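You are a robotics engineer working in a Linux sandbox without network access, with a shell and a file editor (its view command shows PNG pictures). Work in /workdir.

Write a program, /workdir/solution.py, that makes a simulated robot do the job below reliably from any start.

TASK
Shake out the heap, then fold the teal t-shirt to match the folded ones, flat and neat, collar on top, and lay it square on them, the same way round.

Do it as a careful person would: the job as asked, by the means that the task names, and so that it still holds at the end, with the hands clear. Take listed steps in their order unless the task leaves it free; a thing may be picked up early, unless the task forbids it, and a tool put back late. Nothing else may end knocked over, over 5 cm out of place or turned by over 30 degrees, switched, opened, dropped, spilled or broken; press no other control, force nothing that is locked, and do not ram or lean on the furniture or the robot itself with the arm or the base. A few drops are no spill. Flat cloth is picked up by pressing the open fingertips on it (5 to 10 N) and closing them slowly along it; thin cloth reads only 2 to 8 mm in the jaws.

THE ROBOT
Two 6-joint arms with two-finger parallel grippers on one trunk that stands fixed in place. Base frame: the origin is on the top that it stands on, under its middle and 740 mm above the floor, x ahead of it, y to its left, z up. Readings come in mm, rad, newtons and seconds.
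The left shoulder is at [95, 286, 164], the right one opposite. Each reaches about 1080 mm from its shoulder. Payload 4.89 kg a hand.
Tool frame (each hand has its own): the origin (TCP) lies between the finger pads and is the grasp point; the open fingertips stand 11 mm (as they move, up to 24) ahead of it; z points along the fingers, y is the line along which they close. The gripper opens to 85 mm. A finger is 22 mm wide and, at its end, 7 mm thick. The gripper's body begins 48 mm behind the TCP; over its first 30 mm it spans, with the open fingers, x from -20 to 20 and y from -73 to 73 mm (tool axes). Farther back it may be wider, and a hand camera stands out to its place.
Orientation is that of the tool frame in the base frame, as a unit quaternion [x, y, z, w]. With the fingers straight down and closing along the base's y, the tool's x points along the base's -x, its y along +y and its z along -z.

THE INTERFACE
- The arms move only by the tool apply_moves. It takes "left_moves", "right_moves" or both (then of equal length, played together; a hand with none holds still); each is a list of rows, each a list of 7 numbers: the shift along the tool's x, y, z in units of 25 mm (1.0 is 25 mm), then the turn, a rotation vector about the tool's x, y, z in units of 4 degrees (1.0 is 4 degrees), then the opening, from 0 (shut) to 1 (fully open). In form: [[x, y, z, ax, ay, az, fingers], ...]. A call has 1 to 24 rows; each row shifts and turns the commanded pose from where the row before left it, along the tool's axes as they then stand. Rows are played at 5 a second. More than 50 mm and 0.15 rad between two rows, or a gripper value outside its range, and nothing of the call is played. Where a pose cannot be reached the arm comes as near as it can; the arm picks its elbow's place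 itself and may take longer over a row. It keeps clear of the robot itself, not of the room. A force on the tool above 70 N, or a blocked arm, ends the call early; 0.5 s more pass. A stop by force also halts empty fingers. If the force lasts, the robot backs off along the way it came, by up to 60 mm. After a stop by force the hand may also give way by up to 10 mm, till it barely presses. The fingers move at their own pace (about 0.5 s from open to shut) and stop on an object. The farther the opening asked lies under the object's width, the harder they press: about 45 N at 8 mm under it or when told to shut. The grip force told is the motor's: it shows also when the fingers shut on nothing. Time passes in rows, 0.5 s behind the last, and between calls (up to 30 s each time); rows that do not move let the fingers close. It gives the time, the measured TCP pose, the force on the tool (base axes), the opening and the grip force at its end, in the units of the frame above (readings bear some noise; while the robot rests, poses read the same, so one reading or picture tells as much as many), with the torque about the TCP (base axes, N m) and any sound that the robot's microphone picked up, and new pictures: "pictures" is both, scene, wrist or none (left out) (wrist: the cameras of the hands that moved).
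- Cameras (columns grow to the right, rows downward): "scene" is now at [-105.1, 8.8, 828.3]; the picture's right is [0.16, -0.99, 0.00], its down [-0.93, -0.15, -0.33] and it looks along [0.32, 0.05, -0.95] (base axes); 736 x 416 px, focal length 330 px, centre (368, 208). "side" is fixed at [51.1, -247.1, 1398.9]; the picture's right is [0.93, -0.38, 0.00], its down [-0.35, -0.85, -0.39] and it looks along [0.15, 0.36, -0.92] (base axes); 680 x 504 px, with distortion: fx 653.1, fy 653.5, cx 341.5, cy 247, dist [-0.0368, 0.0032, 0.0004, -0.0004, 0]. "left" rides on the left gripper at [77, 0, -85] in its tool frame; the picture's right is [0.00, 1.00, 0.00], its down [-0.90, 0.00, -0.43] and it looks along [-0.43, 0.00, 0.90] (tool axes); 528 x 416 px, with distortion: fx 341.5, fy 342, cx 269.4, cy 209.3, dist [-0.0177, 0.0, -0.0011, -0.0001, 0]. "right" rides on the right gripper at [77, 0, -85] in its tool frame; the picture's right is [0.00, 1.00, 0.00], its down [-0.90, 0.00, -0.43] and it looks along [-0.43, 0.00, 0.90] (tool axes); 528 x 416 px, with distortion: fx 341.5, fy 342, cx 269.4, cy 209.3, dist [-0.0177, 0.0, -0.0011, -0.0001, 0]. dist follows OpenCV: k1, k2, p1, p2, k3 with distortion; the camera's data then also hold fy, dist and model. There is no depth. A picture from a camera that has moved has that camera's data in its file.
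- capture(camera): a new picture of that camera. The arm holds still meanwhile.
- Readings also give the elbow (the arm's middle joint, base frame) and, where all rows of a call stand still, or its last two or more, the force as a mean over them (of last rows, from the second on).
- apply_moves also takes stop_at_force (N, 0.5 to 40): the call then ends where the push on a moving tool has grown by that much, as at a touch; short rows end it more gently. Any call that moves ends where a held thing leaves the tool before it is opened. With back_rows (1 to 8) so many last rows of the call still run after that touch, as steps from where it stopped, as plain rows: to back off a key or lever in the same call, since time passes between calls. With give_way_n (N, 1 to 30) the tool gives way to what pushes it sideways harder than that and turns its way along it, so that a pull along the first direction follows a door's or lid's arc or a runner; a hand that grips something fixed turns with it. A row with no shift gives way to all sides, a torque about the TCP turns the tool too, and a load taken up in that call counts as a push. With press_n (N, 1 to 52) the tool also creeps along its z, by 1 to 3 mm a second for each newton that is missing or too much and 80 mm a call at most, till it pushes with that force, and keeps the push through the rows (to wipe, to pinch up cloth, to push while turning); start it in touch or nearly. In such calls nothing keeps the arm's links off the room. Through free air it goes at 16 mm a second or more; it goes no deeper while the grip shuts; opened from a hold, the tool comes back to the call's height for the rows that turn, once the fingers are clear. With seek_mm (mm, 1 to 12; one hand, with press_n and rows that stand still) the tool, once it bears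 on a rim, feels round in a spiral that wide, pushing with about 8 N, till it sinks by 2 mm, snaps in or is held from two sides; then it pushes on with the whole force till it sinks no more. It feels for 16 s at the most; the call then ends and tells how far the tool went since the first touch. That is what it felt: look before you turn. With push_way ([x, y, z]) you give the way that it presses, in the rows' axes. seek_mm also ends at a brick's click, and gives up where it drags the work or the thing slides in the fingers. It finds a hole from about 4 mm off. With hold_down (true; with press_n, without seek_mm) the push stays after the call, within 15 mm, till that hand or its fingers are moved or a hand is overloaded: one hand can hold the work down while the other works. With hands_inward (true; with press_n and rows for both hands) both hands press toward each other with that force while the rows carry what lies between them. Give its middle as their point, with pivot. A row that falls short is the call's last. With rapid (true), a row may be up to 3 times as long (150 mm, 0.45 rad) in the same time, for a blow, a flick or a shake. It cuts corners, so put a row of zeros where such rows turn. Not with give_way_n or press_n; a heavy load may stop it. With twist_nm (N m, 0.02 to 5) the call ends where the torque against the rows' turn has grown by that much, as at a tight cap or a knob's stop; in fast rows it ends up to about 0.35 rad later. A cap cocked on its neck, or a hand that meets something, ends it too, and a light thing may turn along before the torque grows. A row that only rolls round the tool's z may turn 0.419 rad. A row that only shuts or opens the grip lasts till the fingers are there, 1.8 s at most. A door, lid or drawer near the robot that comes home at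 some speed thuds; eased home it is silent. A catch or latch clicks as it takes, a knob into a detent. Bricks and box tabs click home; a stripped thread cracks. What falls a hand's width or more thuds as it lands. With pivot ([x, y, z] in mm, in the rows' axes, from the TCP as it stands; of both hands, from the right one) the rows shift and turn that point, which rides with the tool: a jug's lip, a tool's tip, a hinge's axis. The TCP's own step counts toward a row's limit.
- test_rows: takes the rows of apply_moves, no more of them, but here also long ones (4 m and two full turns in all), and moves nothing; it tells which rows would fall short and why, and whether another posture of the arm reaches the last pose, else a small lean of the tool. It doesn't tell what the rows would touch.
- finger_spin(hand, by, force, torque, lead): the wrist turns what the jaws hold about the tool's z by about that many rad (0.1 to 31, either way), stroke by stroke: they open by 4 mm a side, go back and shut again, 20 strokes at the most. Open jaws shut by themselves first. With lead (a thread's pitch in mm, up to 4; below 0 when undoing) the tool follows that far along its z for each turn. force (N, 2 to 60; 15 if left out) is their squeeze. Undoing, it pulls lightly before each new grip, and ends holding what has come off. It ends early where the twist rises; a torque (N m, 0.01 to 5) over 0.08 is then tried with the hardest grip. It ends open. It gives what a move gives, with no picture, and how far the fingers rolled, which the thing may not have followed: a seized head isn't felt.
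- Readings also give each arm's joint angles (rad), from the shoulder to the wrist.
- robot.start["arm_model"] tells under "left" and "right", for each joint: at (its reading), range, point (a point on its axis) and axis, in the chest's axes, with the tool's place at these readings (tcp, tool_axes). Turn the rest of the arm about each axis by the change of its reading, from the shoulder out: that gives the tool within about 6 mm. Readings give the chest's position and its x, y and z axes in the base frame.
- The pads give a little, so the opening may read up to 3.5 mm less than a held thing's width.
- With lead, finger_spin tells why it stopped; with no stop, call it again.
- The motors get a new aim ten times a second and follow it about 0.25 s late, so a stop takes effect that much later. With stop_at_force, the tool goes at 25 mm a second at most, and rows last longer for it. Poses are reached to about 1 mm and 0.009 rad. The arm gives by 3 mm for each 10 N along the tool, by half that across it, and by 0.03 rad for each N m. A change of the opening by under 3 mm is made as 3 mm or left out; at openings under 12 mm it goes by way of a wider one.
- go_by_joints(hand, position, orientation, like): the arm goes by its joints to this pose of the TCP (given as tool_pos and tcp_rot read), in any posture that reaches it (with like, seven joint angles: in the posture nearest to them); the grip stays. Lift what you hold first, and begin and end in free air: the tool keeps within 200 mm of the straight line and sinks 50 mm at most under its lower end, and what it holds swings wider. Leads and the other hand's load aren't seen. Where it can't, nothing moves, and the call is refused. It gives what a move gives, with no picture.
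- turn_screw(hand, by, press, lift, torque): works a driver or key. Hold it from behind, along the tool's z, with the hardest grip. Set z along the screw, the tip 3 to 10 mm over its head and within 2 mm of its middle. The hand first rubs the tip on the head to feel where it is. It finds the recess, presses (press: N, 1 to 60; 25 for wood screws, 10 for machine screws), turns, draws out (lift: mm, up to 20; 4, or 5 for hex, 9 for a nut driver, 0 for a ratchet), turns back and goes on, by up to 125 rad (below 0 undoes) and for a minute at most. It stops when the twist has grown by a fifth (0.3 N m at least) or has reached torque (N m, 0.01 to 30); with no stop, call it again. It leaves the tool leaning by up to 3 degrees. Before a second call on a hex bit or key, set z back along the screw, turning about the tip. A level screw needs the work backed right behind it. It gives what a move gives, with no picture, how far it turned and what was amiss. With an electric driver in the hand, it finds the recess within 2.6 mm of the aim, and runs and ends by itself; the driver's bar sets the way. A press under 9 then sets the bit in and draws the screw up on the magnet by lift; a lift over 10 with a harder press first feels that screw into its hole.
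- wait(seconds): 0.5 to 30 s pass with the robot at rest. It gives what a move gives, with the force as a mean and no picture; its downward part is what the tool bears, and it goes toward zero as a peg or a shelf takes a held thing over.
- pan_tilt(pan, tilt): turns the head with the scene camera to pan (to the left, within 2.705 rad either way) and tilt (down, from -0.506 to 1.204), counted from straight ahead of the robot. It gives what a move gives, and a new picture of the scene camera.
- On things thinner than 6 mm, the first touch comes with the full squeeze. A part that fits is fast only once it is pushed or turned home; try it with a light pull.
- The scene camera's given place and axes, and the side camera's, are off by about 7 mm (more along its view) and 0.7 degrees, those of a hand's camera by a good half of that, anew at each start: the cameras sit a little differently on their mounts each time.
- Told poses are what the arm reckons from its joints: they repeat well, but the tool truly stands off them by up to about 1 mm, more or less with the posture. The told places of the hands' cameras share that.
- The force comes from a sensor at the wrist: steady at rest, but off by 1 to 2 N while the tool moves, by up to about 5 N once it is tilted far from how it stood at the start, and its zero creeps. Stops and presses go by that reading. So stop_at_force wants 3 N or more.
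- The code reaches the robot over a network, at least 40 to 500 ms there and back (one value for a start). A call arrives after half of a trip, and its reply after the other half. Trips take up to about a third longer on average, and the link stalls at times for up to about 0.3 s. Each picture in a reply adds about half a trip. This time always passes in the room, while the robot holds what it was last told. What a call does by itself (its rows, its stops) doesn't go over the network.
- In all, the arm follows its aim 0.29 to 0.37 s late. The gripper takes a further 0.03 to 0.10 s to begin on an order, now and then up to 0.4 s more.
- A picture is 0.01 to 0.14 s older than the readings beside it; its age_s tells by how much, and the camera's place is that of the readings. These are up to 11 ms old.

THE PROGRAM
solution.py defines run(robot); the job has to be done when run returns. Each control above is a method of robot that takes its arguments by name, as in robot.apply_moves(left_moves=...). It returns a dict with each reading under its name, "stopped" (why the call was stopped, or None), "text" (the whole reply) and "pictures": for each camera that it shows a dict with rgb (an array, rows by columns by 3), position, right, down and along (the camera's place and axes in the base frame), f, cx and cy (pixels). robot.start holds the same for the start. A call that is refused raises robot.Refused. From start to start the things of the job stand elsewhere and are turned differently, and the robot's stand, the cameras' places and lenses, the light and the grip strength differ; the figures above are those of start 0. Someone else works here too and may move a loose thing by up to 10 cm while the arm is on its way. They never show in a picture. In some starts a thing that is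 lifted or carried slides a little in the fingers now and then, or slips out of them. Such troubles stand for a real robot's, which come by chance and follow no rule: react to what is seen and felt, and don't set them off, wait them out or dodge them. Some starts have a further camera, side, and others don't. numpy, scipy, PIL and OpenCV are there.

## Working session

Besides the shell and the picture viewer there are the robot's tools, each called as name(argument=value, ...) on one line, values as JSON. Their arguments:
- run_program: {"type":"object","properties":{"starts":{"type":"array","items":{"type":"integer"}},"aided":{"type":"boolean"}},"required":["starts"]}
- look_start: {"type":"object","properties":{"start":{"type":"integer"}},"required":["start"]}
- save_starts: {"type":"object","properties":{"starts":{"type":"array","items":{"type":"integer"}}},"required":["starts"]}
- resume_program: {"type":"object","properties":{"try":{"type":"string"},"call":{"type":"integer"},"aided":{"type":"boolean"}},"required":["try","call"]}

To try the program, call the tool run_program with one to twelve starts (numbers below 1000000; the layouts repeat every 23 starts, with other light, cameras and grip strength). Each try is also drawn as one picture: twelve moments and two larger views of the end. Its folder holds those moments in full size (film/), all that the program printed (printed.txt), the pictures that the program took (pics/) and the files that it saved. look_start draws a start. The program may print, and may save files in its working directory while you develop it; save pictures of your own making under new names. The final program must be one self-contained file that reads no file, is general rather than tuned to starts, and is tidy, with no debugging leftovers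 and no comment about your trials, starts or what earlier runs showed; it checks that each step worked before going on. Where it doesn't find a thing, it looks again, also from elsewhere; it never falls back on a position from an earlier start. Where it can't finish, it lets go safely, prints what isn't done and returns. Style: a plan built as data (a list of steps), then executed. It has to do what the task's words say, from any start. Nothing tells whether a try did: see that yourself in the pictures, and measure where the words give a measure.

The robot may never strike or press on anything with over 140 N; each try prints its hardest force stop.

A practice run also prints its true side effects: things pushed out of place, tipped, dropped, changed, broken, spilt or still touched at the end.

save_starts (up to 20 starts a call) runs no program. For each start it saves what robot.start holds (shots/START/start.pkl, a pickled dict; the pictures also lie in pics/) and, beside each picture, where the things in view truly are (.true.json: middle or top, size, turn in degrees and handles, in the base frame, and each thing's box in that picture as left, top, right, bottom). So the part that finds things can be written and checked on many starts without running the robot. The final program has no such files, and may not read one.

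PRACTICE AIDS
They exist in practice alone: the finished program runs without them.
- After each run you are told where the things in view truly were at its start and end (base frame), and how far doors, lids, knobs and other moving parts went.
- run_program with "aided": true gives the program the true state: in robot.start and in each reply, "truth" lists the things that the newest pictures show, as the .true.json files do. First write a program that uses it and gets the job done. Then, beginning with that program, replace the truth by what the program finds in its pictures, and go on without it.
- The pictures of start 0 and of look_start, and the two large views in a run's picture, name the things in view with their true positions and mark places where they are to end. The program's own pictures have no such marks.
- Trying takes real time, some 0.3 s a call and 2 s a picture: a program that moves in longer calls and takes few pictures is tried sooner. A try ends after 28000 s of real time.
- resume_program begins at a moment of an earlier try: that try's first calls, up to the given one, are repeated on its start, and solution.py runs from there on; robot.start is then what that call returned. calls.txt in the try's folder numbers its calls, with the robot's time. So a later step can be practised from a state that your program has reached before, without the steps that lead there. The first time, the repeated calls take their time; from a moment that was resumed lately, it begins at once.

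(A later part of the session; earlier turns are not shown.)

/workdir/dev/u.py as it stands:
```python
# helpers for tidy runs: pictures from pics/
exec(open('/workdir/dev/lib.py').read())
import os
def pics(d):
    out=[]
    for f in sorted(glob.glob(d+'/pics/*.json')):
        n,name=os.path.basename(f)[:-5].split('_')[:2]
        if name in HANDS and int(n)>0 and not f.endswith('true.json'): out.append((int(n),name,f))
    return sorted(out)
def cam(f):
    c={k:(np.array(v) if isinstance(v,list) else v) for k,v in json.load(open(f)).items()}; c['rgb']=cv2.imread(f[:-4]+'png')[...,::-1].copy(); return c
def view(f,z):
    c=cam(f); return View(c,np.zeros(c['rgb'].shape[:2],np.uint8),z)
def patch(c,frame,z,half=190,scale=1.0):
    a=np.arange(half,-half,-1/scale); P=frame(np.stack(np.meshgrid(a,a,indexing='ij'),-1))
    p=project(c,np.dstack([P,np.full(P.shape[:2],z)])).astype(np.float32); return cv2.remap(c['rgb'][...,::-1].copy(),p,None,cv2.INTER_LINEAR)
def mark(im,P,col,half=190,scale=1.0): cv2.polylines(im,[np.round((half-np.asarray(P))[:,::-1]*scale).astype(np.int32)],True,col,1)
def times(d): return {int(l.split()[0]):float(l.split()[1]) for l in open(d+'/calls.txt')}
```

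```bash
cd /workdir && python3 -m py_compile solution.py && wc solution.py && grep -n "TIME_LIMIT\|TIME_TO_REFOLD" solution.py; ls runs | tail -5
```

```text
  1951  12431 101920 solution.py
1777:            if self.now["clock"] > TIME_LIMIT:
1924:TIME_LIMIT, TIME_TO_REFOLD, MOST_TROUBLES = 1800.0, 350.0, 80
1939:            if troubles >= MOST_TROUBLES or job.now["clock"] + TIME_TO_REFOLD * job.on_pile > TIME_LIMIT:
028_start214
028_start215
028_start216
028_start217
028_start218
```

run_program(starts=[235,219,220,221,222,223,224,225,226,227,228,229])

```text
start 235: the program ran to its end; ended at 1893 s after 680 calls; force stops 0; side effects: none; picture: runs/029_start235/film.png
truly, at the start (base frame, mm): teal t-shirt middle [189.0, -55.0, 30.0], its own corners (two of the hem, then the upper outer ends) [[114.0, -27.0, 2.0], [175.0, -82.0, 5.0], [169.0, -139.0, 1.0], [143.0, 40.0, 1.0]], the middle of its top edge [285.0, -89.0, 9.0], 18% lying open
truly, at the end (base frame, mm): teal t-shirt middle [411.0, -204.0, 12.0], its own corners (two of the hem, then the upper outer ends) [[499.0, -330.0, 2.0], [539.0, -221.0, 2.0], [457.0, -190.0, 19.0], [415.0, -218.0, 13.0]], the middle of its top edge [513.0, -249.0, 2.0], 29% lying open
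spread it out: the shirt is still tangled
check it on the pile: the shirt does not lie neatly on the pile
check that it lies flat: the shirt does not lie flat and face down
check that it lies flat: the shirt does not lie flat and face down
check that it lies flat: the shirt does not lie flat and face down
check it on the pile: the shirt does not lie neatly on the pile
spread it out: the cloth is not in the fingers
spread it out: the shirt is still tangled
check that it lies flat: the shirt does not lie flat and face down
check that it lies flat: the shirt does not lie flat and face down
lay it on the pile: the folded shirt is crumpled
lay it on the pile: the folded shirt is crumpled
Not done: lay it on the pile; check it on the pile; push the pile back

start 219: the program ran to its end; ended at 487 s after 193 calls; force stops 0; side effects: none; picture: runs/029_start219/film.png
truly, at the start (base frame, mm): teal t-shirt middle [372.0, -120.0, 30.0], its own corners (two of the hem, then the upper outer ends) [[292.0, -129.0, 2.0], [372.0, -151.0, 5.0], [392.0, -204.0, 1.0], [288.0, -57.0, 1.0]], the middle of its top edge [473.0, -107.0, 9.0], 18% lying open; folded teal t-shirt middle [320.0, 317.0, 40.0], turned 77.0 degrees; folded teal t-shirt middle [310.0, 319.0, 19.0], turned 75.0 degrees; shirt display board middle [314.0, 315.0, 5.0], turned 76.0 degrees
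truly, at the end (base frame, mm): teal t-shirt middle [330.0, 315.0, 64.0], its own corners (two of the hem, then the upper outer ends) [[210.0, 264.0, 61.0], [232.0, 435.0, 52.0], [302.0, 366.0, 55.0], [305.0, 339.0, 74.0]], the middle of its top edge [215.0, 339.0, 52.0], 29% lying open; folded teal t-shirt middle [320.0, 317.0, 40.0], turned 77.0 degrees; folded teal t-shirt middle [310.0, 319.0, 19.0], turned 75.0 degrees; shirt display board middle [314.0, 315.0, 5.0], turned 76.0 degrees

start 220: the program ran to its end; ended at 1034 s after 411 calls; force stops 0; side effects: none; picture: runs/029_start220/film.png
truly, at the start (base frame, mm): teal t-shirt middle [256.0, -48.0, 30.0], its own corners (two of the hem, then the upper outer ends) [[182.0, -17.0, 2.0], [241.0, -75.0, 5.0], [232.0, -132.0, 1.0], [214.0, 48.0, 1.0]], the middle of its top edge [351.0, -87.0, 9.0], 18% lying open
truly, at the end (base frame, mm): teal t-shirt middle [361.0, 322.0, 65.0], its own corners (two of the hem, then the upper outer ends) [[259.0, 257.0, 55.0], [287.0, 405.0, 59.0], [322.0, 360.0, 62.0], [305.0, 272.0, 55.0]], the middle of its top edge [238.0, 365.0, 40.0], 29% lying open; folded teal t-shirt middle [359.0, 317.0, 40.0], turned 79.0 degrees; folded teal t-shirt middle [350.0, 320.0, 19.0], turned 76.0 degrees; shirt display board middle [353.0, 315.0, 5.0], turned 77.0 degrees
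check it on the pile: the shirt does not lie neatly on the pile
check it on the pile: the shirt does not lie neatly on the pile
check that it lies flat: the shirt does not lie flat and face down
check that it lies flat: the shirt does not lie flat and face down

start 221: the program ran to its end; ended at 440 s after 171 calls; force stops 0; side effects: none; picture: runs/029_start221/film.png
truly, at the start (base frame, mm): teal t-shirt middle [288.0, -47.0, 30.0], its own corners (two of the hem, then the upper outer ends) [[209.0, -37.0, 2.0], [281.0, -77.0, 5.0], [287.0, -134.0, 1.0], [222.0, 34.0, 1.0]], the middle of its top edge [390.0, -59.0, 9.0], 18% lying open; folded teal t-shirt middle [311.0, 369.0, 40.0], turned 66.0 degrees; folded teal t-shirt middle [301.0, 365.0, 19.0], turned 64.0 degrees
truly, at the end (base frame, mm): teal t-shirt middle [315.0, 371.0, 64.0], its own corners (two of the hem, then the upper outer ends) [[201.0, 354.0, 55.0], [300.0, 512.0, 17.0], [295.0, 463.0, 55.0], [274.0, 362.0, 57.0]], the middle of its top edge [194.0, 424.0, 44.0], 31% lying open; folded teal t-shirt middle [311.0, 369.0, 40.0], turned 66.0 degrees; folded teal t-shirt middle [301.0, 365.0, 19.0], turned 64.0 degrees; shirt display board middle [305.0, 369.0, 5.0], turned 65.0 degrees
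check that it lies flat: the shirt does not lie flat and face down

start 222: the program ran to its end; ended at 1174 s after 375 calls; force stops 1, the hardest at 105 N; side effects: none; picture: runs/029_start222/film.png
truly, at the start (base frame, mm): teal t-shirt middle [162.0, -21.0, 30.0], its own corners (two of the hem, then the upper outer ends) [[142.0, 57.0, 2.0], [131.0, -25.0, 5.0], [81.0, -52.0, 1.0], [213.0, 70.0, 1.0]], the middle of its top edge [188.0, -120.0, 9.0], 18% lying open; folded teal t-shirt middle [435.0, 225.0, 40.0], turned 52.0 degrees; folded teal t-shirt middle [419.0, 227.0, 19.0], turned 50.0 degrees; shirt display board middle [429.0, 226.0, 5.0], turned 51.0 degrees
truly, at the end (base frame, mm): teal t-shirt middle [442.0, 216.0, 63.0], its own corners (two of the hem, then the upper outer ends) [[324.0, 234.0, 71.0], [404.0, 344.0, 56.0], [418.0, 266.0, 57.0], [392.0, 209.0, 57.0]], the middle of its top edge [338.0, 286.0, 53.0], 30% lying open; folded teal t-shirt middle [433.0, 227.0, 40.0], turned 52.0 degrees; folded teal t-shirt middle [418.0, 229.0, 19.0], turned 49.0 degrees; shirt display board middle [428.0, 229.0, 5.0], turned 50.0 degrees
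check that it lies flat: the shirt does not lie flat and face down
check that it lies flat: the shirt does not lie flat and face down
check it on the pile: the shirt does not lie neatly on the pile
spread it out: the cloth is not in the fingers

start 223: the program ran to its end; ended at 320 s after 129 calls; force stops 0; side effects: none; picture: runs/029_start223/film.png
truly, at the start (base frame, mm): teal t-shirt middle [308.0, -29.0, 30.0], its own corners (two of the hem, then the upper outer ends) [[229.0, -41.0, 2.0], [309.0, -60.0, 5.0], [331.0, -112.0, 1.0], [222.0, 31.0, 1.0]], the middle of its top edge [409.0, -12.0, 9.0], 17% lying open; folded teal t-shirt middle [356.0, 333.0, 40.0], turned 96.0 degrees; folded teal t-shirt middle [344.0, 324.0, 19.0], turned 93.0 degrees; shirt display board middle [351.0, 330.0, 5.0], turned 95.0 degrees
truly, at the end (base frame, mm): teal t-shirt middle [370.0, 339.0, 64.0], its own corners (two of the hem, then the upper outer ends) [[268.0, 250.0, 57.0], [244.0, 383.0, 62.0], [330.0, 358.0, 55.0], [361.0, 286.0, 64.0]], the middle of its top edge [251.0, 327.0, 57.0], 28% lying open; folded teal t-shirt middle [356.0, 333.0, 40.0], turned 96.0 degrees; folded teal t-shirt middle [344.0, 324.0, 19.0], turned 93.0 degrees; shirt display board middle [351.0, 330.0, 5.0], turned 95.0 degrees

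start 224: the program ran to its end; ended at 1671 s after 662 calls; force stops 0; side effects: none; picture: runs/029_start224/film.png
truly, at the start (base frame, mm): teal t-shirt middle [235.0, 21.0, 30.0], its own corners (two of the hem, then the upper outer ends) [[203.0, 94.0, 2.0], [205.0, 12.0, 5.0], [160.0, -23.0, 1.0], [271.0, 119.0, 1.0]], the middle of its top edge [276.0, -73.0, 9.0], 18% lying open; folded teal t-shirt middle [433.0, 185.0, 40.0], turned 43.0 degrees; folded teal t-shirt middle [425.0, 190.0, 19.0], turned 40.0 degrees; shirt display board middle [427.0, 187.0, 5.0], turned 42.0 degrees
truly, at the end (base frame, mm): teal t-shirt middle [426.0, 182.0, 61.0], its own corners (two of the hem, then the upper outer ends) [[314.0, 193.0, 55.0], [447.0, 311.0, 64.0], [442.0, 255.0, 55.0], [379.0, 202.0, 59.0]], the middle of its top edge [341.0, 280.0, 37.0], 32% lying open; folded teal t-shirt middle [435.0, 191.0, 40.0], turned 44.0 degrees; folded teal t-shirt middle [427.0, 197.0, 19.0], turned 41.0 degrees; shirt display board middle [429.0, 194.0, 5.0], turned 42.0 degrees
check that it lies flat: the shirt does not lie flat and face down
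check that it lies flat: the shirt does not lie flat and face down
check it on the pile: the shirt does not lie neatly on the pile
check it on the pile: the shirt does not lie neatly on the pile
spread it out: the shirt is still tangled
check that it lies flat: the shirt does not lie flat and face down
check that it lies flat: the shirt does not lie flat and face down
check that it lies flat: the shirt does not lie flat and face down
check it on the pile: the shirt does not lie neatly on the pile
Not done: check it on the pile; push the pile back

start 225: the program ran to its end; ended at 1518 s after 644 calls; force stops 0; side effects: none; picture: runs/029_start225/film.png
truly, at the start (base frame, mm): teal t-shirt middle [238.0, -11.0, 30.0], its own corners (two of the hem, then the upper outer ends) [[172.0, 35.0, 2.0], [217.0, -34.0, 5.0], [197.0, -87.0, 1.0], [217.0, 92.0, 1.0]], the middle of its top edge [322.0, -69.0, 9.0], 18% lying open; folded teal t-shirt middle [310.0, 472.0, 40.0], turned 111.0 degrees; folded teal t-shirt middle [301.0, 461.0, 19.0], turned 108.0 degrees
truly, at the end (base frame, mm): teal t-shirt middle [330.0, 479.0, 64.0], its own corners (two of the hem, then the upper outer ends) [[250.0, 377.0, 60.0], [186.0, 537.0, 49.0], [308.0, 466.0, 66.0], [323.0, 470.0, 55.0]], the middle of its top edge [215.0, 434.0, 52.0], 30% lying open; folded teal t-shirt middle [310.0, 472.0, 40.0], turned 111.0 degrees
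spread it out: the cloth is not in the fingers
check it on the pile: the shirt does not lie neatly on the pile
check that it lies flat: the shirt does not lie flat and face down
check it on the pile: the shirt does not lie neatly on the pile
spread it out: the cloth is not in the fingers
check that it lies flat: the shirt does not lie flat and face down
check that it lies flat: the shirt does not lie flat and face down
check it on the pile: the shirt does not lie neatly on the pile
check that it lies flat: the shirt does not lie flat and face down
check it on the pile: the shirt does not lie neatly on the pile
Not done: check it on the pile; push the pile back

start 226: the program ran to its end; ended at 959 s after 335 calls; force stops 0; side effects: none; picture: runs/029_start226/film.png
truly, at the start (base frame, mm): teal t-shirt middle [159.0, 101.0, 30.0], its own corners (two of the hem, then the upper outer ends) [[112.0, 167.0, 2.0], [132.0, 86.0, 5.0], [95.0, 43.0, 1.0], [173.0, 206.0, 1.0]], the middle of its top edge [219.0, 20.0, 9.0], 18% lying open; folded teal t-shirt middle [483.0, 198.0, 40.0], turned 49.0 degrees; folded teal t-shirt middle [470.0, 201.0, 19.0], turned 46.0 degrees; shirt display board middle [477.0, 200.0, 5.0], turned 48.0 degrees
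truly, at the end (base frame, mm): teal t-shirt middle [484.0, 193.0, 66.0], its own corners (two of the hem, then the upper outer ends) [[364.0, 205.0, 52.0], [460.0, 303.0, 52.0], [472.0, 234.0, 64.0], [429.0, 200.0, 55.0]], the middle of its top edge [387.0, 271.0, 53.0], 28% lying open; folded teal t-shirt middle [484.0, 202.0, 40.0], turned 50.0 degrees; folded teal t-shirt middle [470.0, 205.0, 19.0], turned 47.0 degrees; shirt display board middle [479.0, 204.0, 5.0], turned 48.0 degrees
lay it on the pile: the folded shirt is crumpled
spread it out: the cloth is not in the fingers
spread it out: the shirt is still tangled
check that it lies flat: the shirt does not lie flat and face down
check that it lies flat: the shirt does not lie flat and face down

start 227: the program ran to its end; ended at 461 s after 183 calls; force stops 0; side effects: none; picture: runs/029_start227/film.png
truly, at the start (base frame, mm): teal t-shirt middle [268.0, -6.0, 30.0], its own corners (two of the hem, then the upper outer ends) [[190.0, 14.0, 2.0], [257.0, -34.0, 5.0], [257.0, -91.0, 1.0], [212.0, 83.0, 1.0]], the middle of its top edge [367.0, -29.0, 9.0], 18% lying open; folded teal t-shirt middle [370.0, 362.0, 40.0], turned 115.0 degrees; folded teal t-shirt middle [363.0, 353.0, 19.0], turned 112.0 degrees
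truly, at the end (base frame, mm): teal t-shirt middle [367.0, 359.0, 64.0], its own corners (two of the hem, then the upper outer ends) [[319.0, 246.0, 54.0], [248.0, 394.0, 56.0], [331.0, 355.0, 55.0], [349.0, 360.0, 58.0]], the middle of its top edge [259.0, 321.0, 50.0], 29% lying open; folded teal t-shirt middle [370.0, 362.0, 40.0], turned 115.0 degrees; folded teal t-shirt middle [363.0, 353.0, 19.0], turned 112.0 degrees; shirt display board middle [366.0, 357.0, 5.0], turned 113.0 degrees
spread it out: the shirt is still tangled

start 228: the program ran to its end; ended at 703 s after 265 calls; force stops 0; side effects: none; picture: runs/029_start228/film.png
truly, at the start (base frame, mm): teal t-shirt middle [279.0, 7.0, 30.0], its own corners (two of the hem, then the upper outer ends) [[199.0, 17.0, 2.0], [271.0, -23.0, 5.0], [278.0, -80.0, 1.0], [212.0, 88.0, 1.0]], the middle of its top edge [380.0, -5.0, 9.0], 18% lying open; folded teal t-shirt middle [345.0, 370.0, 40.0], turned 66.0 degrees; folded teal t-shirt middle [335.0, 366.0, 19.0], turned 64.0 degrees; shirt display board middle [339.0, 370.0, 5.0], turned 65.0 degrees
truly, at the end (base frame, mm): teal t-shirt middle [356.0, 369.0, 64.0], its own corners (two of the hem, then the upper outer ends) [[214.0, 362.0, 60.0], [291.0, 470.0, 68.0], [304.0, 393.0, 63.0], [342.0, 370.0, 55.0]], the middle of its top edge [246.0, 415.0, 56.0], 29% lying open; folded teal t-shirt middle [345.0, 370.0, 40.0], turned 66.0 degrees; folded teal t-shirt middle [335.0, 366.0, 19.0], turned 64.0 degrees; shirt display board middle [339.0, 370.0, 5.0], turned 65.0 degrees
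check that it lies flat: the shirt does not lie flat and face down
check it on the pile: the shirt does not lie neatly on the pile

start 229: the program ran to its end; ended at 1823 s after 647 calls; force stops 0; side effects: none; picture: runs/029_start229/film.png
truly, at the start (base frame, mm): teal t-shirt middle [234.0, 189.0, 30.0], its own corners (two of the hem, then the upper outer ends) [[315.0, 184.0, 2.0], [240.0, 219.0, 5.0], [229.0, 275.0, 1.0], [306.0, 112.0, 1.0]], the middle of its top edge [133.0, 193.0, 9.0], 18% lying open; folded teal t-shirt middle [182.0, -212.0, 40.0], turned -98.0 degrees; folded teal t-shirt middle [191.0, -216.0, 19.0], turned -101.0 degrees
truly, at the end (base frame, mm): teal t-shirt middle [355.0, 71.0, 15.0], its own corners (two of the hem, then the upper outer ends) [[552.0, -61.0, 2.0], [468.0, 225.0, 29.0], [178.0, 173.0, 1.0], [191.0, -61.0, 12.0]], the middle of its top edge [385.0, 70.0, 17.0], 49% lying open
shake it out from a tip: stopped in row 7 (left hand): the held thing left the tool; the commanded pose is now the measured one
shake it out from a tip: the cloth is not in the fingers
check that it lies flat: the shirt does not lie flat and face down
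check that it lies flat: the shirt does not lie flat and face down
check that it lies flat: the shirt does not lie flat and face down
check that it lies flat: the shirt does not lie flat and face down
check that it lies flat: the shirt does not lie flat and face down
check that it lies flat: the shirt does not lie flat and face down
check that it lies flat: the shirt does not lie flat and face down
check that it lies flat: the shirt does not lie flat and face down
check that it lies flat: the shirt does not lie flat and face down
check that it lies flat: the shirt does not lie flat and face down
check that it lies flat: the shirt does not lie flat and face down
check that it lies flat: the shirt does not lie flat and face down
check that it lies flat: the shirt does not lie flat and face down
check that it lies flat: the shirt does not lie flat and face down
check that it lies flat: the shirt does not lie flat and face down
check that it lies flat: the shirt does not lie flat and face down
check that it lies flat: the shirt does not lie flat and face down
check that it lies flat: the shirt does not lie flat and face down
check that it lies flat: the shirt does not lie flat and face down
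check that it lies flat: the shirt does not lie flat and face down
check that it lies flat: the shirt does not lie flat and face down
check that it lies flat: the shirt does not lie flat and face down
check that it lies flat: the shirt does not lie flat and face down
spread it out: the cloth is not in the fingers
spread it out: the time is up
Not done: spread it out; lay it face down; check that it lies flat; fold the right side in; fold the left side in; fold it in half; lay it on the pile; check it on the pile; push the pile back
```

```bash
cd /workdir; ls runs | grep 029; cp solution.py dev/final_029.py; ls /tmp/q8[6-9].py; nproc
```

```text
029_start219
029_start220
029_start221
029_start222
029_start223
029_start224
029_start225
029_start226
029_start227
029_start228
029_start229
029_start235
/tmp/q86.py
/tmp/q87.py
/tmp/q88.py
/tmp/q89.py
2
```

```bash
cd /workdir; cat /tmp/q86.py; cat /tmp/q87.py; sed -n 1600,1951p solution.py
```

```text
exec(open('/workdir/dev/u.py').read())
found=[]
for d in sorted(glob.glob('/workdir/runs/'+sys.argv[1])):
    P=pics(d); caps=[(int(l.split()[0]),float(l.split()[1])) for l in open(d+'/calls.txt') if 'capture' in l]
    assert len(caps)==len(P),(d,len(caps),len(P))
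    piles=[]
    for (n,name,f) in P:
        c=cam(f); v=View(c,np.zeros(c['rgb'].shape[:2],np.uint8),45.)
        try: p=measure_pile(v)
        except Exception: p=None
        piles.append(p if p is not None and norm(c['position'][:2]-p.origin)<110 else None)
    for k in range(2,len(P)):
        j=k-2 if piles[k-2] is not None else k-3
        if j>=0 and piles[j] is not None and 7<=caps[k][0]-caps[k-1][0]<=13 and caps[k-1][0]-caps[j][0]<=5 and norm(cam(P[k][2])['position'][:2]-piles[j].origin)<140 and caps[k][1]>150 and norm(cam(P[k-1][2])['position'][:2]-piles[j].origin)>130:
            found.append((d[-3:],caps[k],P[k-1][2],P[k][2],(*piles[j].origin,piles[j].angle),P[j][2],[p[2] for p in P[max(0,j-6):j]]))
pickle.dump(found,open(sys.argv[2],'wb')); print([(f[0],f[1]) for f in found])
exec(open('/workdir/dev/u.py').read())
F=sorted(sum((pickle.load(open(f,'rb')) for f in sys.argv[1:]),[])); ims=[];labs=[]
for s,cap,fp,fs,pile,_,_ in F:
    pile=Frame(pile[:2],pile[2]); c=cam(fs); v=view(fs,PILE_TOP+15); cl=blobs(solid(v)&filled(pile(CORNERS*(PILE_HALF+120)))); pr=find_print(v,cl[0])
    box,half,misses=fit_box(outline(cl[0]),pile); beyond=(abs(pile.local(box(CORNERS*half)))-PILE_HALF).max()
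    r=(*pile.local(pr(HALF_EDGE[0])),wrap(pr.angle+np.pi-pile.angle),beyond,misses.max()) if pr else None
    ok=r and not(abs(r[0]-COLLAR_AT)>25 or abs(r[1])>24 or abs(r[2])>.17 or r[3]>22 or r[4]>13)
    print(s,cap,'OK' if ok else '--',r and np.round(r,2).tolist(),'box',pile.local(box.origin).round(),(2*half).round(),round(wrap(box.angle-pile.angle),2))
    im=patch(c,Frame(pile.origin,pile.angle+np.pi),62.,170,0.8); mark(im,CORNERS*PILE_HALF,(0,255,255),170,0.8); ims.append(im); labs.append(f'{s} t{cap[1]:.0f} '+('OK' if ok else 'no'))
mont(ims,'/workdir/dev/a.png',7,1,labs)
                return
            (_, (start, axes), (end, _), *_), = pushes[0].values()
            if cloth and sample(cloth.depth, start + np.outer([-46, 46], axes[:, 1])).max() > -8:
                raise Spoilt("the shirt lies where the board has to be pushed")
            self.pushed = True
            self.push(pushes[0])
            self.site = Site(site.table, Frame(site.pile.origin + (end - start)[:2] * (1 - PUSH_RUN_UP / norm(end - start)), site.pile.angle))

    def make_room(self):
        with contextlib.suppress(Trouble):
            self.locate_pile(self.site.table, [self.site.pile.origin])
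        if norm(self.site.pile.origin - self.aside) > 45:
            self.move_board(self.aside, self.see())
            if not self.choose_places(self.site):
                raise Trouble("there is no room for folding")
            self.aside = self.site.pile.origin

    def put_back(self):
        if self.pushed:
            self.move_board(self.home.origin)
            if norm(self.site.pile.origin - self.home.origin) > 35:
                raise Trouble("the board is not back in its place")

    def lift_heap(self):
        """Takes the top layer near the shirt's middle, feeling down for it step by step, and shakes the shirt out from there."""
        base = PILE_TOP * (self.on_pile and self.retry < 2)
        if base:
            spots = self.site.pile(self.dice.uniform(-50, 50, (12, 2)))
        else:
            depth, middle = np.minimum(self.see().depth, self.site.free - 20), GRID[self.see().cloth].mean(0)
            spots = GRID[depth >= min(45.0, 0.7 * depth.max())]
            spots = [spots[np.argmin(norm(spots - middle - self.dice.normal(size=2) * scatter))] for scatter in range(15, 75, 5)]
        plans = (self.site.plan([trail_way(self.trail, pinch_at(spot, 0.0, base + 34))], [TURNS_ROUND])[1] for spot in spots)
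        poses = next((poses for poses in plans if poses), None)
        self.approach(poses)
        hand, = poses
        for drop in (12, 11, 0):
            self.grip({hand: 0.0})
            if self.width(hand) > 1.8:
                break
            self.shift({hand: -max(drop, 1) * UP}, opening={hand: PINCH_OPENING / 85})
        else:
            self.squeeze(poses)
        self.on_pile = False
        self.lay_line(legs(poses, 1))

    def hang_by_tip(self):
        """Shakes the shirt out from the tip that hung lowest, so that it lies with two opposite corners at its ends."""
        sight = self.see()
        for tip in sight.tips(sight.line @ heading(self.lowest), 5):
            pinch = pinch_at(sight.grip_at(tip), sight.yaw_at(tip))
            turns = self.site.pinch_turns(pinch.tip[:2], pinch.yaw, TURNS_ROUND)
            poses = turns and self.site.plan([trail_way(self.trail, pinch)], [turns])[1]
            if poses:
                self.hung, self.guesses, self.lays = Hung("one tip"), 0, 0
                return self.lay_line(self.pinch(poses))
        raise Spoilt("no tip of the shirt can be taken")

    def far_peak(self, sight):
        """The index of the point of the outline that lies farthest ahead in the middle of where the shirt was laid."""
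        along, across = self.hung.frame.local(sight.line).T
        return int(np.argmax(along - 2 * abs(across)))

    def neck_in(self, sight):
        """The index of the neck on the outline, or None where the shoulders do not show."""
        printed, due = find_print(sight.view, sight.cloth), self.hung.by == "hem" or self.hung.frame is self.bed
        neck, misfit = find_neck(sight.line, printed(HALF_EDGE[0]) if printed else sight.line[self.far_peak(sight)] if due else None)
        width = np.ptp(sight.line @ unit(np.subtract(*sight.line[sight.sides(neck, 110)])))
        wide_open = area(sight.cloth) > 8e4 and width > 330
        fits = misfit < (6.5 if wide_open and self.hung.by == "hem" else 3.2) if due else misfit < 2.4 and wide_open
        return neck if fits else None

    def shoulder_takes(self, sight, neck, arcs, order=1):
        """Takes on both sides of the neck; with order 1 the wearer's left one comes first."""
        for arc in () if neck is None else arcs:
            spots = sight.sides(neck, order * arc, sight.face_up())
            yaws = [sight.yaw_at(spot) for spot in spots]
            grips = sight.line[spots] + 8 * np.array([perp(heading(yaw)) for yaw in yaws])
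            turns = [self.site.pinch_turns(grip, yaw, EDGE_TURNS) for grip, yaw in zip(grips, yaws)]
            if all(turns):
                yield Take(grips, yaws, turns, None)

    def wide_takes(self, sight, neck):
        """Takes at the sleeves on both sides of the neck, each with how the shirt will then lie."""
        for arc, order in itertools.product(WIDE_ARCS, (1, -1)):
            for take in self.shoulder_takes(sight, neck, [arc], order):
                yield Hung("shoulders", order > 0), take

    def hem_takes(self, sight):
        """Takes at the hem's corners, if it shows: first the one that will leave the shirt with the right face up for its bed."""
        misfit, middle, half = find_hem(sight.line, self.lowest)
        if misfit > {"shoulders": 11.0, "sleeves": 6.5}.get(self.hung.by, 5.0):
            return
        yaw = bearing(sight.line[(middle + 50) % len(sight.line)] - sight.line[middle - 50])
        face_up, turned = self.hung.face_up, bool(reversal(self.bed))
        if face_up is None:
            flap_shows_gem = area(sight.view.purple & grown(sight.cloth, 6)) > 100
            face_up = sight.face_up(20.0) or not (flap_shows_gem or turned)
        grips = np.array([sight.grip_at(index) for index in sight.sides(middle, -half, face_up != turned)])
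        for order, inward in ((1, perp(heading(yaw))), (-1, None)):
            turns = [self.site.pinch_turns(grip, yaw, corner_turns(-np.sign((grip - grips.mean(0)) @ heading(yaw)))) for grip in grips[::order]]
            if all(turns):
                yield Hung("hem"), Take(grips[::order], [yaw, yaw], turns, inward)

    def tip_takes(self, sight, by, firsts, seconds):
        """Takes at two tips, one from each list of indices."""
        left = perp(heading(self.lane.angle / 2))
        for _, *pair in sorted((i + j, first, second) for i, first in enumerate(firsts) for j, second in enumerate(seconds)):
            pair.sort(key=lambda index: -sight.line[index] @ left)
            grips, yaws = np.array([sight.grip_at(index, 30) for index in pair]), [sight.yaw_at(index) for index in pair]
            turns = [self.site.pinch_turns(grip, yaw, TURNS_ROUND) for grip, yaw in zip(grips, yaws)]
            if all(turns) and norm(grips[0] - grips[1]) > 130:
                yield Hung(by), Take(grips, yaws, turns, None)
                if unit(grips[0] - grips[1]) @ left < 0.5:
                    yield Hung(by), Take(grips[::-1], yaws[::-1], turns[::-1], None)

    def guessed_takes(self, sight):
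        """Takes for a shirt that shows neither neck nor hem, by the span at which it hung and by the shape of what hung lowest."""
        along, across = Frame((0, 0), self.lowest).local(sight.line).T
        lowest = sight.tips(along, 3)
        if self.hung.ends is not None:
            corners = [sight.tips(along + 0.7 * side * across, 2) for side in (1, -1)]
            best = [tips[0] for tips in corners]
            apart, sharp = norm(np.subtract(*sight.line[best])), sight.bends[best].min() > 0.9
            if self.hung.half > ACROSS_HALF and (apart > SLEEVE_TOP[1] or (sharp and apart < SLEEVE_TOP[0])):
                yield from self.tip_takes(sight, "corners", *corners)
            # From a sleeve's tip the edge runs straighter and flatter toward the other sleeve than toward the armpit.
            straighter = -np.diff(norm(sight.line[sight.sides(lowest[0], 160)] - sight.line[lowest[0]]))[0]
            flatter = -np.diff(along[sight.sides(lowest[0], 130)])[0]
            if self.hung.half < SIDE_HALF and (abs(straighter) < 15 or sight.bends[lowest[0]] < 1.05):
                yield from self.wide_takes(sight, self.far_peak(sight))
            held = self.hung.ends[int(straighter + 0.25 * flatter < 0)]
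            yield from self.tip_takes(sight, "sleeves", lowest[:2], sight.tips(-norm(sight.line - held), 3))
        for low in lowest:
            yield from self.tip_takes(sight, "ends", [low], sight.tips(norm(sight.line - sight.line[low]), 4))

    def takes(self, sight):
        """All takes for spreading the shirt, the most promising first, each with how it will then hang."""
        yield from self.hem_takes(sight)
        yield from self.wide_takes(sight, self.far_peak(sight) if self.hung.frame is self.bed else self.neck_in(sight))
        self.guesses += 1
        if self.guesses <= MOST_GUESSES and (self.hung.ends is None or area(sight.cloth) > ROPE_AREA):
            yield from self.guessed_takes(sight)

    def spread_once(self, sight):
        """Takes the shirt with both hands, stretches it, shakes it and spreads it on the lane."""
        for hung, take in self.takes(sight):
            lift = plan_lift(self.site, take, self.lane, lane_ways)
            if lift:
                break
        else:
            raise Spoilt("the shirt is still tangled")
        poses = self.take(*lift)
        self.hung, self.lays = Hung("nothing"), 0
        half = self.hang(poses)
        if hung.by in ("hem", "corners"):
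            hung = Hung("hem" if HEM_HALVES[0] < half < HEM_HALVES[1] else "corners")
        for share, turns in ((1.0, TURNS_ROUND[:3]), (0.8, TURNS_ROUND[:3]), (0.7, (1.5, -1.5, 2.4, -2.4, 0.0))):
            for _, ways in spreading_options(self.site, self.lane, [self.yaw(hand) for hand in HANDS], share * (half - 8)):
                poses = self.onward(HANDS, ways, turns)
                if poses:
                    self.expect(self.lane, np.vstack([LANE_EDGE, LANE_EDGE[::-1] * [1, -1]]) * [1.12, 1.25])
                    self.lay(poses)
                    self.hung = hung._replace(half=half, frame=self.lane, ends=np.array([way[-2].tip[:2] for way in ways]))
                    return
        raise Trouble("the arms have no room to spread the shirt")

    def plan_lay(self, sight):
        """Plans the lift by the shoulders that leads onto the bed, and tells whether there is one."""
        arcs = BACKWARD_ARCS if reversal(self.bed) else NARROW_ARCS if self.collar_flopped else LAY_ARCS
        takes = self.shoulder_takes(sight, self.neck_in(sight), arcs if self.lays < MOST_LAYS else ())
        self.lift = next((lift for lift in (plan_lift(self.site, take, self.bed, shoulder_ways) for take in takes) if lift), None)
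        return self.lift is not None

    def spread_out(self):
        """Goes from corners to corners until the shoulders can be taken."""
        while not self.plan_lay(self.see()):
            if self.now["clock"] > TIME_LIMIT:
                raise Trouble("the time is up")
            self.spread_once(self.see())

    def lay_flat(self):
        """Takes the shirt by its shoulders, shakes it and lays it face down on its bed."""
        self.lays += 1
        poses, hands, count = self.take(*self.lift), hands_for(self.bed), len(bed_ways(self.bed, (0, 0), 0)[0])
        self.hung = Hung("nothing")
        half = self.hang(legs(poses, None, -count))
        self.expect(self.bed, EDGE * 1.06, np.pi)
        yaws = squared([self.yaw(hand) for hand in hands], self.bed)
        plans = (self.onward(hands, bed_ways(self.bed, yaws, half - slack), EDGE_TURNS) for slack in (6, 14, 24))
        self.lay(next(filter(None, plans), legs(poses, -count)), 2)
        self.shirt, self.hung = self.bed, Hung("shoulders", False, half, self.bed)

    def in_sight(self, sight, model):
        """The points of a model of the shirt that are seen on the open table."""
        points = self.shirt(model)
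        return model[(sample(self.site.free, points) > 5) & (sample(sight.clear, points) > 8)]

    def refit(self, sight, model):
        for scale in (20.0, 8.0):
            shown = self.in_sight(sight, model)
            if len(shown) < len(model) / 4:
                raise Spoilt("too little of the shirt is seen")
            self.shirt, _ = fit_edge(sight.depth, shown, self.shirt, scale)

    def flatness(self, sight):
        """How far the sides, the hem, the shoulders and the collar lie off their places, the share in creases and the sleeves' reach."""
        self.refit(sight, np.vstack([BODY, HEM, SHOULDERS]))
        off = [np.percentile([0, *abs(sample(sight.depth, self.shirt(self.in_sight(sight, model))))], 90) for model in (BODY, HEM, SHOULDERS)]
        along, across = self.shirt.local(sight.line).T
        collar = SHOULDERS[:, 0].max() - along[abs(across) < 90].max()
        sleeves = [(side * across).max() for side in (1, -1) if len(self.in_sight(sight, np.array([[90, side * (SLEEVES_OUT + 10)]])))]
        return (*off, collar, creases(sight.view, filled(self.shirt(CORNERS * [225, 150]))), min(sleeves, default=SLEEVES_OUT))

    def check_flat(self):
        sight = self.see()
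        sides, hem, shoulders, collar, creased, sleeves = self.flatness(sight)
        self.collar_flopped = shoulders > 18 or collar > 12
        if sides > 14 or hem > 14 or self.collar_flopped or creased > self.most_creased or sight.face_up():
            self.most_creased = min(0.07, self.most_creased + 0.005)
            raise Spoilt("the shirt does not lie flat and face down")
        if sleeves < SLEEVES_OUT and self.plan_lay(sight):
            raise Spoilt("a sleeve lies under the body")

    def fold(self, poses, toward, speed):
        """Pinches an edge without drawing the shirt along, and carries it over to where a mirror shows the pinch."""
        def corrected(hand, amount):
            drift, stops = amount * (self.place(hand) - poses[hand][0][0])[:2], rest[hand]
            shares = np.minimum(1, np.arange(1, len(stops) + 1) / (len(stops) - 1))
            return [(place + at(drift - 2 * share * (drift @ toward) * toward, 0), axes) for (place, axes), share in zip(stops, shares)]

        rest = self.pinch(poses, self.shirt.origin)
        options = ({hand: corrected(hand, amount) for hand in rest} for amount in (1.0, 0.5))
        self.put(next((ways for ways in options if self.can_go(legs(ways, None, -1))), rest), speed)

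    def fold_grips(self, sight, side):
        """Where to take what sticks out beyond the fold on one side, best first: at the sleeve and the hem, or at one of them."""
        (along, out), found = (self.shirt.local(sight.line) * [1, side]).T, []
        for region, best, slant, count in ((along > -70, 112, 0.5, 7), (along <= -70, -260, 0.25, 3)):
            score = np.where(region & (out > STICKS_OUT), out - slant * abs(along - best), -np.inf)
            grips = (sight.grip_at(index, 22) for index in sight.peaks(score, 28))
            grips = itertools.islice((grip for grip in grips if self.site.pinch_turns(grip, self.shirt.angle)), count)
            found.append([(rank / count, self.shirt.local(grip) * [1, side]) for rank, grip in enumerate(grips)])
        pairs = sorted(itertools.product(*found), key=lambda pair: pair[0][0] + pair[1][0])
        return [[grip for _, grip in pair] for pair in pairs] + [[grip] for grips in found for _, grip in grips]

    def fold_side(self, side):
        """Folds the right side (-1) or, after it, the left one (1) onto the back."""
        for attempt in range(4):
            sight = self.see(8.0)
            edges = [FOLDED_SIDE if attempt else OPEN_SIDE, (FOLDED_SIDE if side > 0 else OPEN_SIDE) * [1, -1]]
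            self.refit(sight, np.vstack([ENDS, *edges]) * [1, side])
            options = self.fold_grips(sight, side)
            if not options:
                return
            plans = filter(None, (self.site.plan(*side_ways(self.shirt, side, grips))[1] for grips in options))
            self.fold([None, *itertools.islice(plans, 1 + self.retry)][-1], self.shirt.axes[1], 140)
        raise Spoilt("the side does not stay folded")

    def box(self, sight, length):
        """The frame and the half sizes of the folded shirt, which has to be square and of about this half length."""
        frame, half, misses = fit_box(sight.line, self.shirt)
        hanging_over = max(0.0, length - half[0]) * (sample(self.site.table, frame(both_sides([half[0], 50]))).min() < 10)
        frame, half = Frame(frame([hanging_over, 0]), frame.angle), half + [hanging_over, 0]
        misses = misses[sample(self.site.table, sight.line) > 10]
        if abs(half - [length, FOLD_LINE + 5]).max() > 17 or hanging_over > 25 or misses.max() > 24 or misses.min() < -32:
            raise Spoilt("the shirt is not folded square")
        return frame, half

    def fold_half(self):
        sight = self.see(8.0)
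        self.shirt, half = self.box(sight, 230)
        local = self.shirt.local(sight.line)
        hem = local[local[:, 0] < 30 - half[0]]
        corners = [[hem[np.argsort(abs(hem[:, 1] - 0.78 * across))[:8], 0].mean(), across] for across in (hem[:, 1].max(), hem[:, 1].min())]
        self.fold(plan_half_fold(self.site, self.shirt, np.array(corners), max(local[:, 0].max(), half[0]))[1], self.shirt.axes[0], 160)
        self.expect(self.shirt, CORNERS * [160, 150] + [117, 0])

    def stack(self):
        self.locate_pile(self.site.table, [self.site.pile.origin])
        sight = self.see(18.0)
        packet, half = self.box(sight, 116)
        if creases(sight.view, sight.cloth) > 0.15:
            raise Spoilt("the folded shirt is crumpled")
        poses = self.pinch(plan_stack(self.site, Frame(packet([-half[0], 0]), packet.angle))[1], packet.origin)
        self.go(legs(poses, None, -5), speed=180, rest=2)
        self.check_hold(HANDS)
        self.on_pile = True
        self.put(legs(poses, -5), 120)

    def neatness(self):
        """Of the shirt on the pile: where its collar lies, its turn, how far its edges lie beyond the pile's and how far a part sticks out."""
        pile = self.site.pile
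        view = self.look(pile(rim(PILE_HALF + 70, 60)), PILE_TOP + 15)
        cloths = blobs(solid(view) & filled(pile(CORNERS * (PILE_HALF + 120))))
        printed = cloths and find_print(view, cloths[0])
        if not printed:
            raise Spoilt("the print is not on top")
        box, half, misses = fit_box(outline(cloths[0]), pile)
        beyond = (abs(pile.local(box(CORNERS * half))) - PILE_HALF).max()
        return (*pile.local(printed(HALF_EDGE[0])), wrap(printed.angle + np.pi - pile.angle), beyond, misses.max())

    def check_stack(self):
        along, across, turn, beyond, out = self.neatness()
        if not -32 < along - COLLAR_AT < 25 or abs(across) > 26 or abs(turn) > 0.17 or beyond > 22 or out > 13:
            raise Spoilt("the shirt does not lie neatly on the pile")


Step = collections.namedtuple("Step", "name action tries back")
PLAN = [
    Step("survey the table", Job.survey, 3, "survey the table"),
    Step("shake out the heap", Job.lift_heap, 4, "survey the table"),
    Step("push the pile aside if room is short", Job.make_room, 3, "shake out the heap"),
    Step("shake it out from a tip", Job.hang_by_tip, 3, "shake out the heap"),
    Step("spread it out", Job.spread_out, 3, "push the pile aside if room is short"),
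    Step("lay it face down", Job.lay_flat, 1, "spread it out"),
    Step("check that it lies flat", Job.check_flat, 2, "spread it out"),
    Step("fold the right side in", lambda job: job.fold_side(-1), 3, "shake out the heap"),
    Step("fold the left side in", lambda job: job.fold_side(1), 3, "shake out the heap"),
    Step("fold it in half", Job.fold_half, 3, "shake out the heap"),
    Step("lay it on the pile", Job.stack, 3, "shake out the heap"),
    Step("check it on the pile", Job.check_stack, 3, "shake out the heap"),
    Step("push the pile back", Job.put_back, 3, "push the pile back"),
]
TIME_LIMIT, TIME_TO_REFOLD, MOST_TROUBLES = 1800.0, 350.0, 80


def run(robot):
    job, names = Job(robot), [step.name for step in PLAN]
    index = troubles = 0
    while index < len(PLAN):
        step = PLAN[index]
        try:
            step.action(job)
            index, job.retry = index + 1, 0
        except (Trouble, ValueError, IndexError) as trouble:
            print(f"{step.name}: {trouble}")
            job.let_go()
            job.retry, troubles = job.retry + 1, troubles + 1
            if troubles >= MOST_TROUBLES or job.now["clock"] + TIME_TO_REFOLD * job.on_pile > TIME_LIMIT:
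                break
            if isinstance(trouble, Spoilt) or job.retry >= step.tries:
                index, job.retry = names.index(step.back), 0
    job.let_go()
    with contextlib.suppress(Trouble):
        if index < len(PLAN):
            job.retry = 1
            job.put_back()
    with contextlib.suppress(Trouble):
        job.withdraw()
    if index < len(PLAN):
        print("Not done: " + "; ".join(names[index:]))
```

```bash
cd /workdir; (OMP_NUM_THREADS=1 timeout 280 python3 /tmp/q86.py '029_start22[0-4]' /tmp/s1.pkl & (OMP_NUM_THREADS=1 timeout 200 python3 /tmp/q86.py '029_start22[5-8]' /tmp/s2.pkl;  OMP_NUM_THREADS=1 timeout 100 python3 /tmp/q86.py '029_start2[13]*' /tmp/s3.pkl) ; wait); python3 /tmp/q87.py /tmp/s1.pkl /tmp/s2.pkl /tmp/s3.pkl
```

```text
[('225', (144, 379.4)), ('225', (294, 732.1)), ('225', (517, 1240.2)), ('225', (643, 1516.2)), ('226', (111, 352.0)), ('226', (325, 930.8)), ('227', (182, 457.9)), ('228', (126, 337.4)), ('228', (264, 701.1))]
[('220', (148, 386.4)), ('220', (262, 675.4)), ('220', (410, 1032.1)), ('221', (170, 438.0)), ('222', (183, 592.8)), ('222', (365, 1146.5)), ('223', (128, 318.6)), ('224', (174, 478.3)), ('224', (290, 759.1)), ('224', (652, 1646.1))]
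[('219', (192, 484.8)), ('235', (184, 528.7)), ('235', (364, 1018.3)), ('235', (565, 1561.2))]
219 (192, 484.8) OK [-106.29, -8.05, 0.02, 3.56, 7.56] box [ 2. -1.] [229. 219.] 0.0
220 (148, 386.4) -- [-100.05, -30.34, 0.11, 20.53, 10.1] box [  3. -10.] [225. 231.] 0.02
220 (262, 675.4) -- [-89.79, -42.35, 0.31, -2.43, 9.25] box [6. 5.] [222. 198.] 0.01
220 (410, 1032.1) OK [-126.07, 9.24, 0.05, 2.67, 8.13] box [-3.  5.] [235. 208.] 0.0
221 (170, 438.0) OK [-117.47, 0.47, -0.0, 9.62, 6.43] box [-3.  1.] [234. 223.] -0.04
222 (183, 592.8) -- [-116.8, -5.11, -0.06, 31.67, 9.82] box [ -5. -16.] [247. 232.] 0.05
222 (365, 1146.5) OK [-106.34, -23.04, 0.0, 21.76, 9.41] box [  4. -15.] [235. 221.] 0.03
223 (128, 318.6) OK [-100.86, -3.19, 0.07, 1.5, 7.99] box [2. 1.] [231. 208.] 0.03
224 (174, 478.3) -- [-125.25, 22.16, -0.01, 26.11, 12.55] box [-10.  11.] [243. 240.] -0.02
224 (290, 759.1) -- [-119.96, 41.42, -0.02, 9.12, 5.31] box [ 1. 13.] [234. 202.] 0.02
224 (652, 1646.1) -- [-115.81, -0.19, 0.09, 14.78, 13.26] box [11.  2.] [238. 230.] 0.04
225 (144, 379.4) -- [-108.72, -9.15, 0.02, 15.26, 15.33] box [ 6. -5.] [242. 226.] 0.04
225 (294, 732.1) -- [-112.38, -13.49, 0.02, 11.81, 13.74] box [ 2. -3.] [243. 228.] -0.01
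225 (517, 1240.2) -- [-93.55, -13.85, 0.12, 12.12, 13.53] box [13. -1.] [238. 209.] 0.02
225 (643, 1516.2) -- [-95.09, -6.04, 0.02, 8.24, 16.63] box [ 9. -3.] [238. 221.] -0.01
226 (111, 352.0) OK [-94.57, -10.01, 0.05, -7.8, 11.93] box [-4.  1.] [205. 194.] -0.02
226 (325, 930.8) OK [-112.52, -6.03, 0.03, 10.4, 8.79] box [-1. -4.] [233. 217.] 0.04
227 (182, 457.9) OK [-125.55, 0.17, 0.0, 5.62, 8.67] box [ 8. -4.] [228. 213.] 0.02
228 (126, 337.4) -- [-109.55, 26.84, -0.04, 11.81, 8.86] box [-2.  7.] [223. 217.] -0.03
228 (264, 701.1) OK [-96.99, 7.93, 0.02, 4.92, 12.43] box [6. 1.] [226. 219.] -0.01
235 (184, 528.7) -- [-89.05, 35.17, -0.03, 18.31, 12.54] box [9. 4.] [237. 229.] -0.06
235 (364, 1018.3) -- [-97.26, 3.73, 0.01, 11.12, 16.71] box [10.  4.] [236. 221.] -0.03
235 (565, 1561.2) OK [-94.88, -7.0, 0.01, -7.1, 12.44] box [-4. -0.] [208. 196.] -0.01
```

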